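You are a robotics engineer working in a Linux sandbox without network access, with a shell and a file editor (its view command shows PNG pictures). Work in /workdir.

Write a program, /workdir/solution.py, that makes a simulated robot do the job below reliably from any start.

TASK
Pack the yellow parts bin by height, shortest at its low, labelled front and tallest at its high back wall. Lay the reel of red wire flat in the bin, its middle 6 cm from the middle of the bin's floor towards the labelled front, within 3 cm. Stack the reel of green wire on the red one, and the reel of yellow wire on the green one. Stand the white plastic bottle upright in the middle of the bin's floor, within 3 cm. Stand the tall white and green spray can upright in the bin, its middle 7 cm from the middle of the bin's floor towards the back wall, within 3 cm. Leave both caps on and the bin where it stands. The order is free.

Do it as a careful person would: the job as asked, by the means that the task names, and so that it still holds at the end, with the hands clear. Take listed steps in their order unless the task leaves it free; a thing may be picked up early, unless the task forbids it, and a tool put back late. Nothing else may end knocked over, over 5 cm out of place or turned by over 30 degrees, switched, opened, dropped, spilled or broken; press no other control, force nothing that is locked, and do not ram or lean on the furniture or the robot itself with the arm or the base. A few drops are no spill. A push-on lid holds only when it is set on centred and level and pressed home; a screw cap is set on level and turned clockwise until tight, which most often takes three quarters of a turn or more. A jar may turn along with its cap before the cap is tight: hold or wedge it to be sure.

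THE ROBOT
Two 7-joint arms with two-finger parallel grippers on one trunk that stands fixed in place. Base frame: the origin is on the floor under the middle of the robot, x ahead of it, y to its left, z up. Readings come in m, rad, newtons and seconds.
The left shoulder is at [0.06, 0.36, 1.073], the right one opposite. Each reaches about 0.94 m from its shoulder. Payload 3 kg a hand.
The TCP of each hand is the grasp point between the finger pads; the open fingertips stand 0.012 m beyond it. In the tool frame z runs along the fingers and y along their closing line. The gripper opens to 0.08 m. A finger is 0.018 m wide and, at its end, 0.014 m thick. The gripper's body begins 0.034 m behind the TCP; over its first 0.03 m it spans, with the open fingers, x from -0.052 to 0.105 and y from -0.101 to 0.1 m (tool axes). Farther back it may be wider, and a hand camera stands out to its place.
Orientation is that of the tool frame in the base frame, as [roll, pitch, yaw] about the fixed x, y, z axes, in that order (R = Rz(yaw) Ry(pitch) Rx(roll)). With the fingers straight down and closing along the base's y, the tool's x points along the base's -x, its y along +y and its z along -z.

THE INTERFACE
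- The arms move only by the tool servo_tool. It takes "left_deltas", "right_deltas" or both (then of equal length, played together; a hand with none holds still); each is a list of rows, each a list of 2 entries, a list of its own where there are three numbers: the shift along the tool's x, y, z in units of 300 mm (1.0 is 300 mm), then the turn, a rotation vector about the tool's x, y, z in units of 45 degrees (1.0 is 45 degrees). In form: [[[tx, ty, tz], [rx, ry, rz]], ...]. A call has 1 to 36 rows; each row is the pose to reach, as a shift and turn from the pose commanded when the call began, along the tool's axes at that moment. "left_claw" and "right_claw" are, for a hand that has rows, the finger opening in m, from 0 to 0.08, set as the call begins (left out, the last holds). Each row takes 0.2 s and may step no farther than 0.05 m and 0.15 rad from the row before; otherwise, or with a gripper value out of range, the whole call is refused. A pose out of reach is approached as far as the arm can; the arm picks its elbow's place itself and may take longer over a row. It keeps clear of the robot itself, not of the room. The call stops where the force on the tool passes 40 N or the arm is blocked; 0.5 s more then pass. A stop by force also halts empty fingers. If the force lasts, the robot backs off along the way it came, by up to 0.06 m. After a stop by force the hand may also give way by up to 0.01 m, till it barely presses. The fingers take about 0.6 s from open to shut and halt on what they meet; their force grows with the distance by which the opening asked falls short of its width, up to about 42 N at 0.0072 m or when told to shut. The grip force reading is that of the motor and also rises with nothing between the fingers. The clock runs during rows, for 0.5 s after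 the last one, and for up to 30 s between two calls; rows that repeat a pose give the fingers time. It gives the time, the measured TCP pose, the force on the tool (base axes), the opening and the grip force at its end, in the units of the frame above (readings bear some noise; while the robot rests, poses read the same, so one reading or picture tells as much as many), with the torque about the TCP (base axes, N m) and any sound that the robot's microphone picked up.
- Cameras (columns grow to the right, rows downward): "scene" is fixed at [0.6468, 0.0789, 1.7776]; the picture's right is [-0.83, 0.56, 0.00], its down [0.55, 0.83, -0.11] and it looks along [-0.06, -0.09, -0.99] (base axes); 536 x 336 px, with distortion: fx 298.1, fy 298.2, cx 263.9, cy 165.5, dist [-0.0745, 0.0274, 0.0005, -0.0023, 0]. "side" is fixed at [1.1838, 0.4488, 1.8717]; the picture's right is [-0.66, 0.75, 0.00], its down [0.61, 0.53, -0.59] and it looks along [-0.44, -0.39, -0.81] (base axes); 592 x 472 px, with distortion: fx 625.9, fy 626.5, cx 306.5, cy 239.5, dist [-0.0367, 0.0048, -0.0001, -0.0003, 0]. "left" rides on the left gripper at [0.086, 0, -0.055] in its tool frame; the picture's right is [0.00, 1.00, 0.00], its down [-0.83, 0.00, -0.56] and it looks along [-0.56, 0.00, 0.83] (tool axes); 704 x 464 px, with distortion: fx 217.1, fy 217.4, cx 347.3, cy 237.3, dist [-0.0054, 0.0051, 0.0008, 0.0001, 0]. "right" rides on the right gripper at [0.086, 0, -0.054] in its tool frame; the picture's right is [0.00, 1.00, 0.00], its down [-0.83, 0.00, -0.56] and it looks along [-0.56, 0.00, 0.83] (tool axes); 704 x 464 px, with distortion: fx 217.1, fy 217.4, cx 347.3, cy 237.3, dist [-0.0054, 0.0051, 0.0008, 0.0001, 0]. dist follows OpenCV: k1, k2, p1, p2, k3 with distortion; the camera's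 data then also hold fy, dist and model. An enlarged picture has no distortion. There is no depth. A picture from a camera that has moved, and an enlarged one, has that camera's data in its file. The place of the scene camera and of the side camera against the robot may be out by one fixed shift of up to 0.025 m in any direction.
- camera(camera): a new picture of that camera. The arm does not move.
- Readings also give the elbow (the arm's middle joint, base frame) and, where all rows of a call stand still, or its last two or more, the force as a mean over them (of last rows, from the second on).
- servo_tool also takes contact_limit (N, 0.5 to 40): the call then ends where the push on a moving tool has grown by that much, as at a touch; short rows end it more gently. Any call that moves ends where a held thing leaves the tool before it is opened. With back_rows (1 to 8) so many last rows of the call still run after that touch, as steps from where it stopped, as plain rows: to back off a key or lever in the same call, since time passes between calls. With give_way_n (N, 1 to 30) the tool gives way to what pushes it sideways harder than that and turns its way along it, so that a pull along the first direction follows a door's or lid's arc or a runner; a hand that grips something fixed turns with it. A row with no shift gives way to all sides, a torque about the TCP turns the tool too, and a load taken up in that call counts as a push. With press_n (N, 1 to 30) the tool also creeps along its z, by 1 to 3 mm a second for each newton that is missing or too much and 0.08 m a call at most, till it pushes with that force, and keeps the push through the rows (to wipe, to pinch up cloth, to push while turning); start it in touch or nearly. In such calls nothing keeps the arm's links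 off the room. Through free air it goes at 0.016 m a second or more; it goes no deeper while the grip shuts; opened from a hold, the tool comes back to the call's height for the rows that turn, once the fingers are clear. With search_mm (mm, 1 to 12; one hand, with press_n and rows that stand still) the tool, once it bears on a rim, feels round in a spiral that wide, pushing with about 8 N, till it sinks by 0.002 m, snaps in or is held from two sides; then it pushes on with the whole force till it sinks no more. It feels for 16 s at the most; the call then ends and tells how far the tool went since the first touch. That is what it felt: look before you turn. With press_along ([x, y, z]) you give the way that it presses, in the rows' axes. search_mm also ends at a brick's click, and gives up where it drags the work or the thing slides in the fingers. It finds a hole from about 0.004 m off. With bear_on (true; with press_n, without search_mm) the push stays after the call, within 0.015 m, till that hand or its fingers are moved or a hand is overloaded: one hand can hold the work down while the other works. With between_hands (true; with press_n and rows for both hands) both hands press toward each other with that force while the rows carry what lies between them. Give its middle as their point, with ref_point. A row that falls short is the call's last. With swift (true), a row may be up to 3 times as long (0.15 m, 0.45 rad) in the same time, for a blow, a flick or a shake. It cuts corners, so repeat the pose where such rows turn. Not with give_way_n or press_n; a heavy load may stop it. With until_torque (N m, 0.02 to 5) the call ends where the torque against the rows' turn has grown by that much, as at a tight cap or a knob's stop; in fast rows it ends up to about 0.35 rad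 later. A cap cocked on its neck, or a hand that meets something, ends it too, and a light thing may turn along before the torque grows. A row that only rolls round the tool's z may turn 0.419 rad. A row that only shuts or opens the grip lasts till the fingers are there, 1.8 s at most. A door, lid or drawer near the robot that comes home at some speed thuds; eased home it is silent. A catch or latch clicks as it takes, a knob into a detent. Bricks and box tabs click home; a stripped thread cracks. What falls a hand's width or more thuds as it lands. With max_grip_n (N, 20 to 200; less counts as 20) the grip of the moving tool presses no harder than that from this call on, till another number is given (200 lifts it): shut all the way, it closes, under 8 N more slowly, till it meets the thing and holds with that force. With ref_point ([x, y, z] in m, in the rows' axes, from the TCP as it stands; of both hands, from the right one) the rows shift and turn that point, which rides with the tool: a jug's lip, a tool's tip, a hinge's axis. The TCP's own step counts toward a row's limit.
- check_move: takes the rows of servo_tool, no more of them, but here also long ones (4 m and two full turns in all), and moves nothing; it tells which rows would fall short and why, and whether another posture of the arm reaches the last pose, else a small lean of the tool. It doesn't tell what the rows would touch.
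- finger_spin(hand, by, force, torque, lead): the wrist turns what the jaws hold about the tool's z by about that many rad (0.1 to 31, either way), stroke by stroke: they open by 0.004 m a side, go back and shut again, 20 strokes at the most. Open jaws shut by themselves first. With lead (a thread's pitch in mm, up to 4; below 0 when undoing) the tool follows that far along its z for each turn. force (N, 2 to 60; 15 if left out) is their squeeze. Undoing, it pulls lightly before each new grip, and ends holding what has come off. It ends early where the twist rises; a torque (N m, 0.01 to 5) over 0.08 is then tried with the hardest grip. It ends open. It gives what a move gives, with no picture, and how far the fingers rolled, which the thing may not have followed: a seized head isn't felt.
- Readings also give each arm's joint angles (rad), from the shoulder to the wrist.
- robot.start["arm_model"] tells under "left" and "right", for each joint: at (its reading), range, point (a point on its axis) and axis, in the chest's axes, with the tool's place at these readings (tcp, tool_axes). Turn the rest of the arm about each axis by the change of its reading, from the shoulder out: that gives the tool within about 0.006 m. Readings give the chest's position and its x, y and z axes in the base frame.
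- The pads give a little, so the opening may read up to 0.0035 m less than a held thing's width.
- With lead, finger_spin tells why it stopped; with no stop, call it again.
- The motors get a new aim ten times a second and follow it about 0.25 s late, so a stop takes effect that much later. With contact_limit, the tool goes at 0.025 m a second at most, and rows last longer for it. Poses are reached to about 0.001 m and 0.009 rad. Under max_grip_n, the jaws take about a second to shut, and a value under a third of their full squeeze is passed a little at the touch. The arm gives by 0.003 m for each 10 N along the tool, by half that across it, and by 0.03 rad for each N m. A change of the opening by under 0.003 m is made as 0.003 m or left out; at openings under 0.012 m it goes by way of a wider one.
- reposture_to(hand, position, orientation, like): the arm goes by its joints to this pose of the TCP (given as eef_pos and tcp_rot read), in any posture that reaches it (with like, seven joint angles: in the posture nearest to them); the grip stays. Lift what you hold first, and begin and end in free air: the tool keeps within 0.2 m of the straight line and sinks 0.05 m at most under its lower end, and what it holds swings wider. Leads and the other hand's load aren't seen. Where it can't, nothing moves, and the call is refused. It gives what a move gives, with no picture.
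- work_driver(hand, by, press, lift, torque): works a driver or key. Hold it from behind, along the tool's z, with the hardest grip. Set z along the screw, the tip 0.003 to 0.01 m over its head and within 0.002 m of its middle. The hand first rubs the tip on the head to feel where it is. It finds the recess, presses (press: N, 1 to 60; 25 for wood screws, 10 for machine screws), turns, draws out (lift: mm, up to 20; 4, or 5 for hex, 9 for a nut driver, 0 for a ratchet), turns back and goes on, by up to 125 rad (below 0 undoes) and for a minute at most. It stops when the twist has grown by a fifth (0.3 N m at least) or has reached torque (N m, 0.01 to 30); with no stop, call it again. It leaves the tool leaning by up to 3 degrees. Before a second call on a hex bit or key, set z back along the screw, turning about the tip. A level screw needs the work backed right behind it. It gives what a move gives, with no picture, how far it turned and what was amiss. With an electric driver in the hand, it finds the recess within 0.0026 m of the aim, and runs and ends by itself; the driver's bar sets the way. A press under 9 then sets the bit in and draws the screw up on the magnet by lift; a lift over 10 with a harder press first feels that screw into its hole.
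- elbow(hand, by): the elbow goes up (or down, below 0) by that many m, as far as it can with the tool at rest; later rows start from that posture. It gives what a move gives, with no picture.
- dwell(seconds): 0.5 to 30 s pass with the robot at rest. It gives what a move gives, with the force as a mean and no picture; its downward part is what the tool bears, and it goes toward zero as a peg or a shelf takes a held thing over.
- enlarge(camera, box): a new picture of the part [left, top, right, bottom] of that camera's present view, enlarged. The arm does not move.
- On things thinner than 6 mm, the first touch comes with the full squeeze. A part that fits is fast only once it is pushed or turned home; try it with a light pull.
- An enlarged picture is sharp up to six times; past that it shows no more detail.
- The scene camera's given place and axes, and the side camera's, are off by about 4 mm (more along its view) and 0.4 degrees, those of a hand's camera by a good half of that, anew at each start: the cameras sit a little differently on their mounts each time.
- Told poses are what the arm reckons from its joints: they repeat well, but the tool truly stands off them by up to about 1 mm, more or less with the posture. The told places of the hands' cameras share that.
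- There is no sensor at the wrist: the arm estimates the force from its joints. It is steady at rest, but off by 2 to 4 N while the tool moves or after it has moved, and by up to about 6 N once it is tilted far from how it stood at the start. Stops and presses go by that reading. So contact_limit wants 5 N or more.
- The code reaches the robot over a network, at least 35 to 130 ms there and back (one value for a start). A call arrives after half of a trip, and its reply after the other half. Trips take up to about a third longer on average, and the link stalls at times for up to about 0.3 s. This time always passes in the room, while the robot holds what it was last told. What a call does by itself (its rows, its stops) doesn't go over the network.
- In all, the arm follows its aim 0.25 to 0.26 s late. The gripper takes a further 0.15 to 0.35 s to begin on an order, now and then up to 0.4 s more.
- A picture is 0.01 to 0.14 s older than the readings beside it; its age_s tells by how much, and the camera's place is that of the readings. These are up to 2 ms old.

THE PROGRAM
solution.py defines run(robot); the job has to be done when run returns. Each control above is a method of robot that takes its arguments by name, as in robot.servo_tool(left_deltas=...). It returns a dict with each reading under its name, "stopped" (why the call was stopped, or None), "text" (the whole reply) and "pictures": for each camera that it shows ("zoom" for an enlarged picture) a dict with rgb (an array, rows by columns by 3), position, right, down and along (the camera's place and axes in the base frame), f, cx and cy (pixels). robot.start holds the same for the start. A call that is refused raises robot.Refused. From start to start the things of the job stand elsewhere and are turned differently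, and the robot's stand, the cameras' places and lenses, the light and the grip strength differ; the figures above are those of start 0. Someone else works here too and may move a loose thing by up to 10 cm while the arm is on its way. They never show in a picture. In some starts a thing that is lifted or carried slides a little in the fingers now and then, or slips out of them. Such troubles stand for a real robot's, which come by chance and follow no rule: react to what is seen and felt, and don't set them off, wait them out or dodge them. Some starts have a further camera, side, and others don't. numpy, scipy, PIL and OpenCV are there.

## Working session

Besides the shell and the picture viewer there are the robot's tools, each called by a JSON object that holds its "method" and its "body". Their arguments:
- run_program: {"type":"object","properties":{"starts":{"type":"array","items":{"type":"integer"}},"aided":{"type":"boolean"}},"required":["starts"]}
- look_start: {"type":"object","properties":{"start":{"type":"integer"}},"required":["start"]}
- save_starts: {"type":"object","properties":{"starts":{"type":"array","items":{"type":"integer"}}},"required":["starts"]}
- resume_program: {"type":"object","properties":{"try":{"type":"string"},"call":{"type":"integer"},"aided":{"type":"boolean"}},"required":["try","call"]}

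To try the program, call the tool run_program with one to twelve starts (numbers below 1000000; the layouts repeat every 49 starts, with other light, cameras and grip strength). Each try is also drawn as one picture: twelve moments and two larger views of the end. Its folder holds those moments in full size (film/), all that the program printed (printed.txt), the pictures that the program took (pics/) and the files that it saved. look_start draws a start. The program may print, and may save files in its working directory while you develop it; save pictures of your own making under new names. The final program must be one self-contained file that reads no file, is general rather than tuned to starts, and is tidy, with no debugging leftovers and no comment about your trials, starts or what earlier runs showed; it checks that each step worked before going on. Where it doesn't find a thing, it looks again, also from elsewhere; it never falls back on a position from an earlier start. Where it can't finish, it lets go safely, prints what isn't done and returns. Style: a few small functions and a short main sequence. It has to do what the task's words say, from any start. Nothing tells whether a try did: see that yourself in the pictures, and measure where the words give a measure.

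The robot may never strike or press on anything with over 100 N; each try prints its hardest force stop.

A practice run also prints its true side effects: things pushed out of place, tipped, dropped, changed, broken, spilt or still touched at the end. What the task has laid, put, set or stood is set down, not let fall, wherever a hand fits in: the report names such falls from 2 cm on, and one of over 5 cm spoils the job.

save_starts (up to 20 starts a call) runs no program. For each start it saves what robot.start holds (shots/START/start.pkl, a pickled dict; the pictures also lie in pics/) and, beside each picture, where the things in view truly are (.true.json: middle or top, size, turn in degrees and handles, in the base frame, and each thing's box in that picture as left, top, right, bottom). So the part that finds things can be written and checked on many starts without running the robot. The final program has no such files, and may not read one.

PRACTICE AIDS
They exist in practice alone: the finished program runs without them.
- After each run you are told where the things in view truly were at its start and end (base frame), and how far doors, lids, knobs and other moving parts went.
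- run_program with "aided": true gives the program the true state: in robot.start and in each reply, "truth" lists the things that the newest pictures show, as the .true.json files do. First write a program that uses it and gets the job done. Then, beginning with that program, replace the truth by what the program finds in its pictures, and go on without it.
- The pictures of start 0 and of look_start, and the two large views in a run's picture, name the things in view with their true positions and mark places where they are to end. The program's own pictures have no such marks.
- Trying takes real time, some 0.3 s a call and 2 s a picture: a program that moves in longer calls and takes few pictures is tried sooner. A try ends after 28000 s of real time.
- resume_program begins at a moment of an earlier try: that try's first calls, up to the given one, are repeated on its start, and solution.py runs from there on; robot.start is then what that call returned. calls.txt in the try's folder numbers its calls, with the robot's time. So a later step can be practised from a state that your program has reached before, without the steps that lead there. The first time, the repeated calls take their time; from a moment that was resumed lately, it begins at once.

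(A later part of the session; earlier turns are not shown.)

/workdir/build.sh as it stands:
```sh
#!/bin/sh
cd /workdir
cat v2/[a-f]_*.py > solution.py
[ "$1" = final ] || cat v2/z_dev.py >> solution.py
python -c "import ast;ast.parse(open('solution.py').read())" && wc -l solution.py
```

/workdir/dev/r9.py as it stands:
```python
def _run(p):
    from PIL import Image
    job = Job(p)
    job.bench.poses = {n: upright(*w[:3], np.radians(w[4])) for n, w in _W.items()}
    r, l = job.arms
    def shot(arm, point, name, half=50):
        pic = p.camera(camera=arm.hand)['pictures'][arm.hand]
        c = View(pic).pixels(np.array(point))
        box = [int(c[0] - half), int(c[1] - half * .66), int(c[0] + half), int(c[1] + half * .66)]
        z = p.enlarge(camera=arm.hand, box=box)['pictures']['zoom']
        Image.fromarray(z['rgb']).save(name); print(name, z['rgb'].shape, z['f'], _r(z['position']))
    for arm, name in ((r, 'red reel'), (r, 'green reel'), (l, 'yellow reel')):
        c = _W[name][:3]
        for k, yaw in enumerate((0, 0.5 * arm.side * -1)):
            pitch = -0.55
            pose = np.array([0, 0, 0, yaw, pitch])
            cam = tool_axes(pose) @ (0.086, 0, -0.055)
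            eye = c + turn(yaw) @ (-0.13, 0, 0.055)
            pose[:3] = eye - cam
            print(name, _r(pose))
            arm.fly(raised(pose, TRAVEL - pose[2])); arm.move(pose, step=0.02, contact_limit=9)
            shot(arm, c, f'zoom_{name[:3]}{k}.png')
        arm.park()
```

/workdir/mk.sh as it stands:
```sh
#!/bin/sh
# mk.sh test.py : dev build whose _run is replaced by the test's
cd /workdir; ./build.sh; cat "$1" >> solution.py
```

{"method": "run_program", "body": {"starts": [18], "aided": true}}

```text
start 18: the program ran to its end; ended at 11 s after 4 calls; force stops 0; side effects: none; picture: runs/044_start18/film.png
truly, at the start (base frame, m): red wire reel middle [0.718, -0.329, 0.772], turned 68.0 degrees; parts bin top [0.76, 0.0, 0.764], turned -90.0 degrees; green wire reel middle [0.695, -0.17, 0.772], turned -112.0 degrees; yellow wire reel middle [0.735, 0.147, 0.772], turned 111.0 degrees; alcohol bottle middle [0.754, -0.42, 0.818], turned -122.0 degrees; activator can middle [0.82, -0.331, 0.837], turned -176.0 degrees; lid middle [0.754, -0.42, 0.87], turned -122.0 degrees; can cap middle [0.82, -0.331, 0.92], turned -176.0 degrees; parts bin middle [0.76, 0.0, 0.822], turned -90.0 degrees; radio aerial middle [0.923, 0.123, 0.859], turned to 0.6 degrees (shut -45.0, open 3.0); fresh paper towel middle [0.95, -0.37, 0.76], its own corners [[0.902, -0.305, 0.76], [0.889, -0.424, 0.76], [0.998, -0.435, 0.76], [1.011, -0.316, 0.76]], 100% lying open
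truly, at the end (base frame, m): red wire reel middle [0.718, -0.329, 0.772], turned 68.0 degrees; parts bin top [0.76, 0.0, 0.764], turned -90.0 degrees; green wire reel middle [0.695, -0.17, 0.772], turned -112.0 degrees; yellow wire reel middle [0.735, 0.147, 0.772], turned 111.0 degrees; alcohol bottle middle [0.754, -0.42, 0.818], turned -122.0 degrees; activator can middle [0.82, -0.331, 0.837], turned -176.0 degrees; lid middle [0.754, -0.42, 0.87], turned -122.0 degrees; can cap middle [0.82, -0.331, 0.92], turned -176.0 degrees; fresh paper towel middle [0.95, -0.37, 0.76], its own corners [[0.902, -0.305, 0.76], [0.889, -0.424, 0.76], [0.998, -0.435, 0.76], [1.011, -0.316, 0.76]], 100% lying open; printed bumper middle [0.961, -0.216, 0.778], turned -10.0 degrees; parts bin middle [0.76, 0.0, 0.822], turned -90.0 degrees; work stand middle [0.995, -0.535, 0.793], turned -90.0 degrees; soldering pen rest middle [1.055, -0.378, 0.775], turned -90.0 degrees; cordless screwdriver middle [0.992, -0.008, 0.784], turned 70.0 degrees; driver trigger middle [0.996, -0.015, 0.784], slid to -0.0 (shut 0.0, open 0.006); radio aerial middle [0.923, 0.123, 0.859], turned to 0.6 degrees (shut -45.0, open 3.0)
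truly, parts that move: radio aerial turns from -45 (shut) to 3 (open) degrees: 0.6 at the start, 0.6 to 0.6 on the way, 0.6 at the end; driver trigger slides from 0 (shut) to 6 (open) mm: -0 at the start, -0 to -0 on the way, -0 at the end
red reel [0.69, -0.329, 0.825, 0.0, -0.55]
ion.py", line 1092, in run
    _run(p)
    ~~~~^^^
  File "solution.py", line 1131, in _run
    shot(arm, c, f'zoom_{name[:3]}{k}.png')
    ~~~~^^^^^^^^^^^^^^^^^^^^^^^^^^^^^^^^^^^
  File "solution.py", line 1119, in shot
    z = p.enlarge(camera=arm.hand, box=box)['pictures']['zoom']
        ~~~~~~~~~^^^^^^^^^^^^^^^^^^^^^^^^^^
  File "solution.py", line 1074, in call
    _say(f"    {s.n} t{r['t']:.0f} {h[0]} rows{len(kw.get(h + '_deltas', ()))} {_r(r[h + '_eef_pos'])} gap {r[h + '_finger_gap']:.4f}", (r['stopped'] or '')[:100], r.get('sound') or '')
                       ~^^^^^
KeyError: 't'
```

```bash
cd /workdir && cp final_v5_backup.py solution.py && d=$(ls -d runs/*_start18 | tail -1) && python - "$d" <<'EOF'
import cv2,sys,numpy as np
d=sys.argv[1]
im=np.vstack([np.hstack([cv2.imread(f'{d}/zoom_{n}{k}.png') for k in (0,1)]) for n in ('red','gre','yel')])
print(im.shape); cv2.imwrite('dev/m0.png',im)
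EOF
```

```text
(3, 2)[ WARN:0@0.006] global loadsave.cpp:275 findDecoder imread_('runs/044_start18/zoom_red0.png'): can't open/read file: check file path/integrity
[ WARN:0@0.006] global loadsave.cpp:275 findDecoder imread_('runs/044_start18/zoom_red1.png'): can't open/read file: check file path/integrity
[ WARN:0@0.006] global loadsave.cpp:275 findDecoder imread_('runs/044_start18/zoom_gre0.png'): can't open/read file: check file path/integrity
[ WARN:0@0.006] global loadsave.cpp:275 findDecoder imread_('runs/044_start18/zoom_gre1.png'): can't open/read file: check file path/integrity
[ WARN:0@0.006] global loadsave.cpp:275 findDecoder imread_('runs/044_start18/zoom_yel0.png'): can't open/read file: check file path/integrity
[ WARN:0@0.006] global loadsave.cpp:275 findDecoder imread_('runs/044_start18/zoom_yel1.png'): can't open/read file: check file path/integrity
Traceback (most recent call last):
  File "<stdin>", line 4, in <module>
cv2.error: OpenCV(4.12.0) :-1: error: (-5:Bad argument) in function 'imwrite'
> Overload resolution failed:
>  - img data type = object is not supported
>  - Expected Ptr<cv::UMat> for argument 'img'
```

View /workdir/dev/m0.png

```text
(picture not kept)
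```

```bash
cd /workdir && sed -i 's/z = p.enlarge(/z = p.robot.enlarge(/' dev/r9.py && ./mk.sh dev/r9.py
```

```text
1109 solution.py
```

{"method": "run_program", "body": {"starts": [18], "aided": true}}

```text
start 18: the program ran to its end; ended at 81 s after 34 calls; force stops 0; side effects: none; picture: runs/045_start18/film.png
truly, at the start (base frame, m): red wire reel middle [0.718, -0.329, 0.772], turned 68.0 degrees; parts bin top [0.76, 0.0, 0.764], turned -90.0 degrees; green wire reel middle [0.695, -0.17, 0.772], turned -112.0 degrees; yellow wire reel middle [0.735, 0.147, 0.772], turned 111.0 degrees; alcohol bottle middle [0.754, -0.42, 0.818], turned -122.0 degrees; activator can middle [0.82, -0.331, 0.837], turned -176.0 degrees; lid middle [0.754, -0.42, 0.87], turned -122.0 degrees; can cap middle [0.82, -0.331, 0.92], turned -176.0 degrees; parts bin middle [0.76, 0.0, 0.822], turned -90.0 degrees; radio aerial middle [0.923, 0.123, 0.859], turned to 0.6 degrees (shut -45.0, open 3.0); fresh paper towel middle [0.95, -0.37, 0.76], its own corners [[0.902, -0.305, 0.76], [0.889, -0.424, 0.76], [0.998, -0.435, 0.76], [1.011, -0.316, 0.76]], 100% lying open
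truly, at the end (base frame, m): red wire reel middle [0.718, -0.329, 0.772], turned 68.0 degrees; parts bin top [0.762, 0.001, 0.764], turned -91.0 degrees; green wire reel middle [0.695, -0.17, 0.772], turned -112.0 degrees; yellow wire reel middle [0.78, 0.213, 0.772], turned 111.0 degrees; alcohol bottle middle [0.754, -0.42, 0.818], turned -122.0 degrees; activator can middle [0.82, -0.331, 0.837], turned -176.0 degrees; lid middle [0.754, -0.42, 0.87], turned -122.0 degrees
truly, parts that move: radio aerial turns from -45 (shut) to 3 (open) degrees: 0.6 at the start, 0.6 to 0.6 on the way, 0.6 at the end; driver trigger slides from 0 (shut) to 6 (open) mm: -0 at the start, -0 to -0 on the way, -0 at the end; tweezers arm turns from 0 (shut) to 8 (open) degrees: -0 at the start, -0 to -0 on the way, -0 at the end; motor lead turns from 0 (shut) to 60 (open) degrees: -0 at the start, -0 to -0 on the way, -0 at the end; battery socket turns from -25 (shut) to 0 (open) degrees: 0 at the start, 0 to 0 on the way, 0 at the end; video loom turns from -25 (shut) to 25 (open) degrees: -0 at the start, -0 to -0 on the way, -0 at the end; video lead turns from -50 (shut) to 50 (open) degrees: 0 at the start, 0 to 0 on the way, 0 at the end; cab door turns from 0 (shut) to 65 (open) degrees: 0 at the start, 0 to 0 on the way, 0 at the end
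red reel [0.69, -0.329, 0.825, 0.0, -0.55]
zoom_red0.png (461, 704, 3) 1516.6 [0.589, -0.329, 0.826]
red reel [0.693, -0.342, 0.825, 0.5, -0.55]
zoom_red1.png (461, 704, 3) 1516.6 [0.603, -0.391, 0.827]
green reel [0.667, -0.17, 0.825, 0.0, -0.55]
zoom_gre0.png (461, 704, 3) 1514.7 [0.566, -0.17, 0.854]
green reel [0.67, -0.183, 0.825, 0.5, -0.55]
zoom_gre1.png (461, 704, 3) 1516.6 [0.581, -0.233, 0.826]
yellow reel [0.707, 0.147, 0.825, 0.0, -0.55]
zoom_yel0.png (461, 704, 3) 1514.7 [0.605, 0.148, 0.866]
yellow reel [0.71, 0.16, 0.825, -0.5, -0.55]
zoom_yel1.png (461, 704, 3) 1516.6 [0.62, 0.209, 0.828]
```

```bash
cd /workdir && cp final_v5_backup.py solution.py && d=$(ls -d runs/*_start18 | tail -1) && python - "$d" <<'EOF'
import cv2,sys,numpy as np
d=sys.argv[1]
im=np.vstack([np.hstack([cv2.resize(cv2.imread(f'{d}/zoom_{n}{k}.png'),(640,422),interpolation=cv2.INTER_AREA) for k in (0,1)]) for n in ('red','gre','yel')])
print(im.shape); cv2.imwrite('dev/m0.png',im)
EOF
```

```text
(1266, 1280, 3)
```

View /workdir/dev/m0.png

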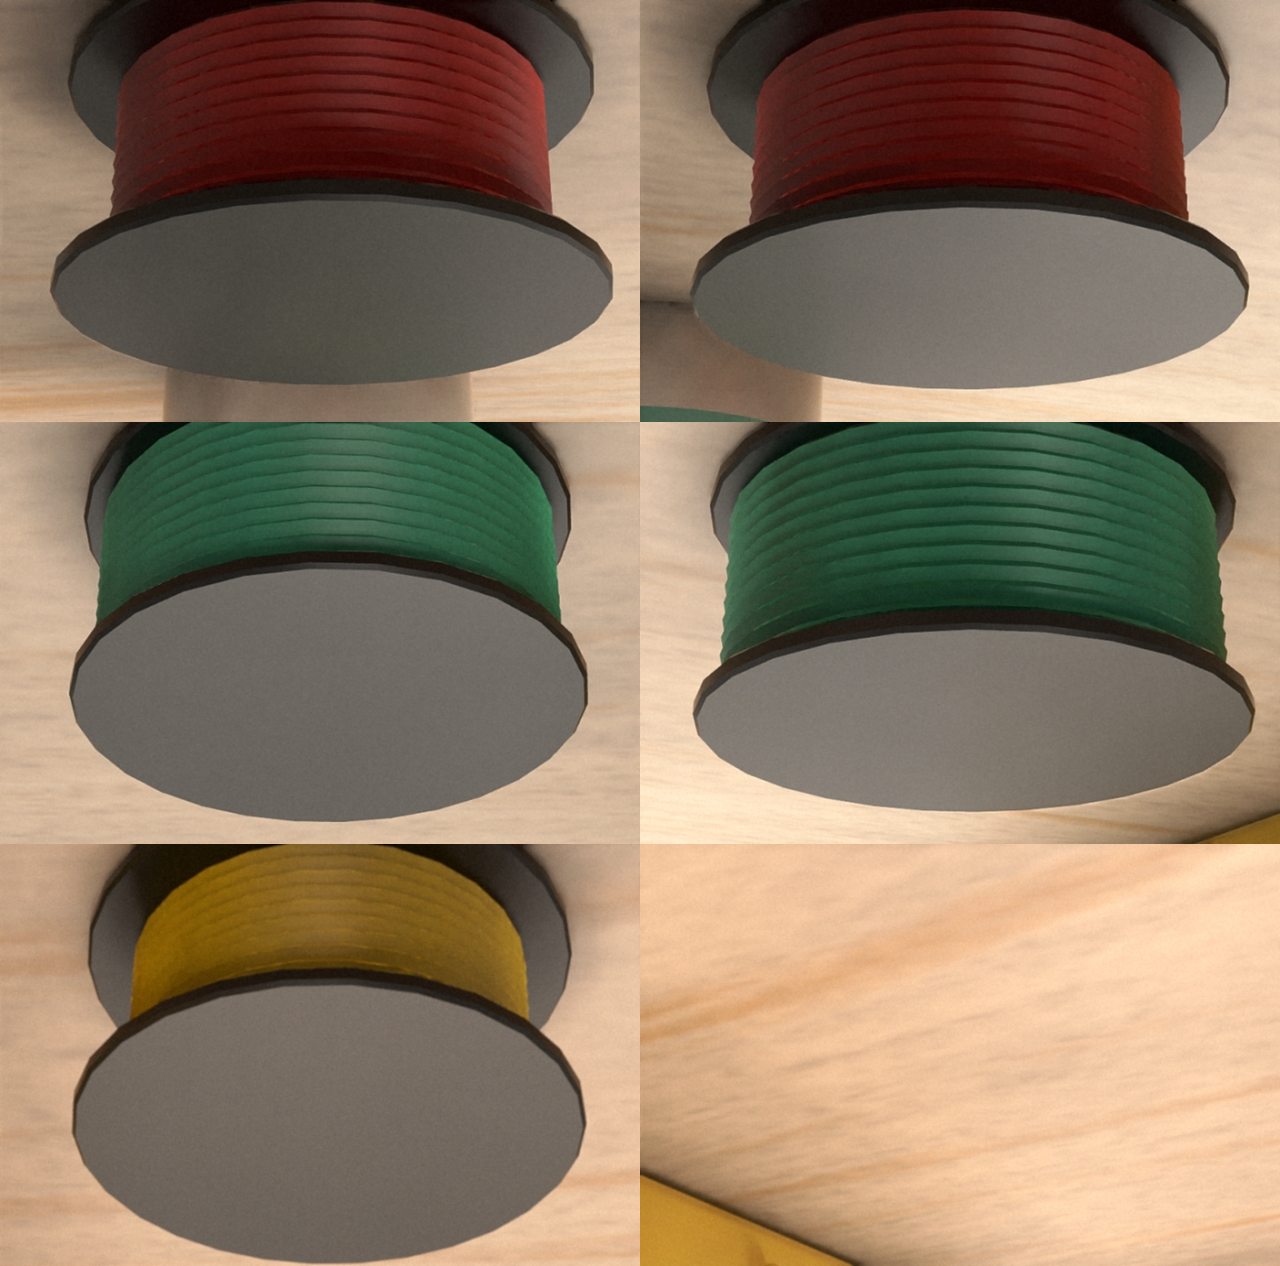

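```bash
cd /workdir && cmp solution.py runs/043_start400/solution.py && cmp solution.py final_v5_backup.py && echo "solution.py is the tested file" && tail -12 solution.py && python - <<'EOF'
import numpy as np
T={400:((.76,.1,-90),(.712,.122),(.713,.122),(.713,.123),(.771,.098),(.835,.097)),
401:((.661,.064,-171),(.665,.115),(.666,.116),(.67,.116),(.659,.053),(.669,-.009)),
402:((.742,.039,-55),(.693,.02),(.694,.027),(.694,.025),(.751,.041),(.803,.076)),
403:((.71,.1,-90),(.66,.086),(.666,.084),(.665,.084),(.718,.099),(.784,.1)),
404:((.71,.05,-90),(.66,.063),(.664,.063),(.664,.065),(.722,.049),(.78,.048)),
405:((.716,.024,174),(.734,.074),(.734,.068),(.736,.069),(.714,.015),(.709,-.049)),
406:((.709,.049,-90),(.66,.064),(.666,.066),(.664,.066),(.72,.048),(.78,.048)),
407:((.71,.05,-90),(.659,.037),(.663,.036),(.662,.034),(.717,.05),(.776,.05)),
408:((.71,.1,-90),(.661,.085),(.665,.086),(.664,.086),(.716,.102),(.785,.102)),
409:((.643,.003,-40),(.62,-.046),(.623,-.042),(.625,-.044),(.649,.01),(.687,.058)),
410:((.76,0,-90),(.707,.015),(.71,.014),(.707,.016),(.769,-.001),(.831,-.002)),
411:((.71,.05,-90),(.661,.065),(.664,.065),(.661,.068),(.719,.049),(.786,.052))}
d=lambda a,b:round(1000*np.linalg.norm(np.subtract(a,b)))
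for k,(b,r,g,y,bo,c) in T.items():
    a=np.radians(b[2]+90); u=np.array([np.cos(a),np.sin(a)]); m=np.array(b[:2])
    s=''.join({'camera':'C','reposture_to':''}.get(l.split()[3],'s') for l in open(f'runs/043_start{k}/calls.txt'))
    import re
    gaps=[len(x.group(1)) for x in re.finditer(r'(s+)CCssCC',s)]
    print(k,'mm off: red',d(r,m-.06*u),'green',d(g,r),'yellow',d(y,g),'bottle',d(bo,m),'can',d(c,m+.07*u),'| arm calls before each survey',gaps)
EOF
```

```text
solution.py is the tested file

def run(robot):
    job = Job(robot)
    try:
        job.survey()
        job.pack()
    except (Stuck, robot.Refused) as reason:
        print(f"Stopped: {reason}")
    for arm in job.arms:
        arm.let_go()
        arm.park()
    print(f"Not done: {', '.join(job.undone())}" if job.undone() else "The bin is packed.")
400 mm off: red 25 green 1 yellow 1 bottle 11 can 6 | arm calls before each survey [3, 7, 7, 7, 7, 7, 7, 7, 7, 7, 3, 3]
401 mm off: red 16 green 1 yellow 4 bottle 11 can 5 | arm calls before each survey [2, 2]
402 mm off: red 15 green 7 yellow 2 bottle 9 can 5 | arm calls before each survey [2, 3]
403 mm off: red 17 green 6 yellow 1 bottle 8 can 4 | arm calls before each survey [2, 3, 4]
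404 mm off: red 16 green 4 yellow 2 bottle 12 can 2 | arm calls before each survey [3, 3, 2]
405 mm off: red 15 green 6 yellow 2 bottle 9 can 3 | arm calls before each survey [3, 8, 2]
406 mm off: red 19 green 6 yellow 2 bottle 11 can 1 | arm calls before each survey [2, 2]
407 mm off: red 16 green 4 yellow 2 bottle 7 can 4 | arm calls before each survey [2, 2]
408 mm off: red 19 green 4 yellow 1 bottle 6 can 5 | arm calls before each survey [3, 3, 3]
409 mm off: red 16 green 5 yellow 3 bottle 9 can 2 | arm calls before each survey [3, 2]
410 mm off: red 17 green 3 yellow 4 bottle 9 can 2 | arm calls before each survey [2, 3]
411 mm off: red 19 green 3 yellow 4 bottle 9 can 6 | arm calls before each survey [2, 7, 7, 2, 3]
```

View /workdir/runs/043_start405/film.png

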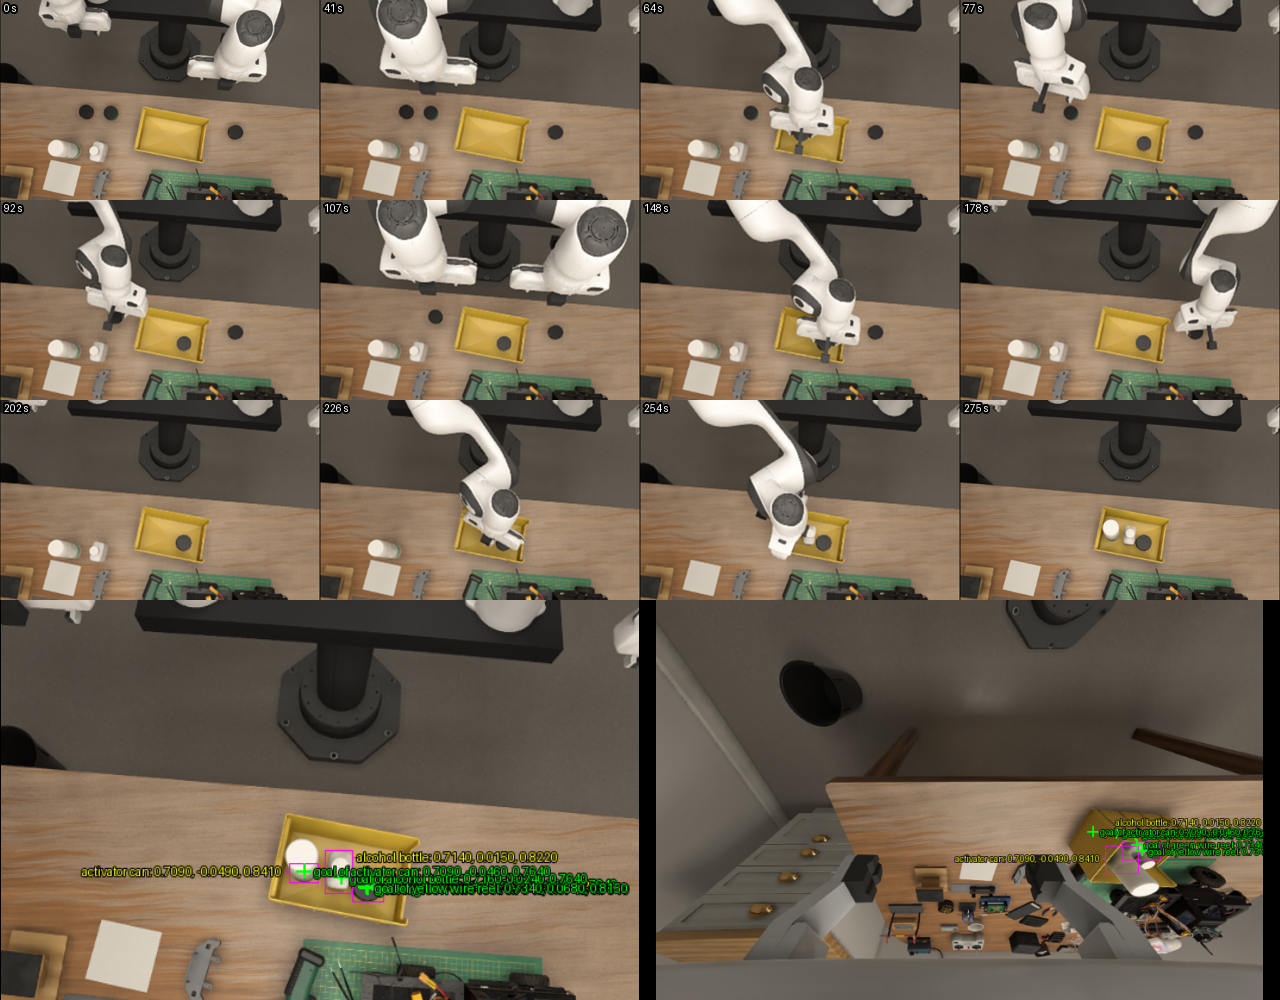

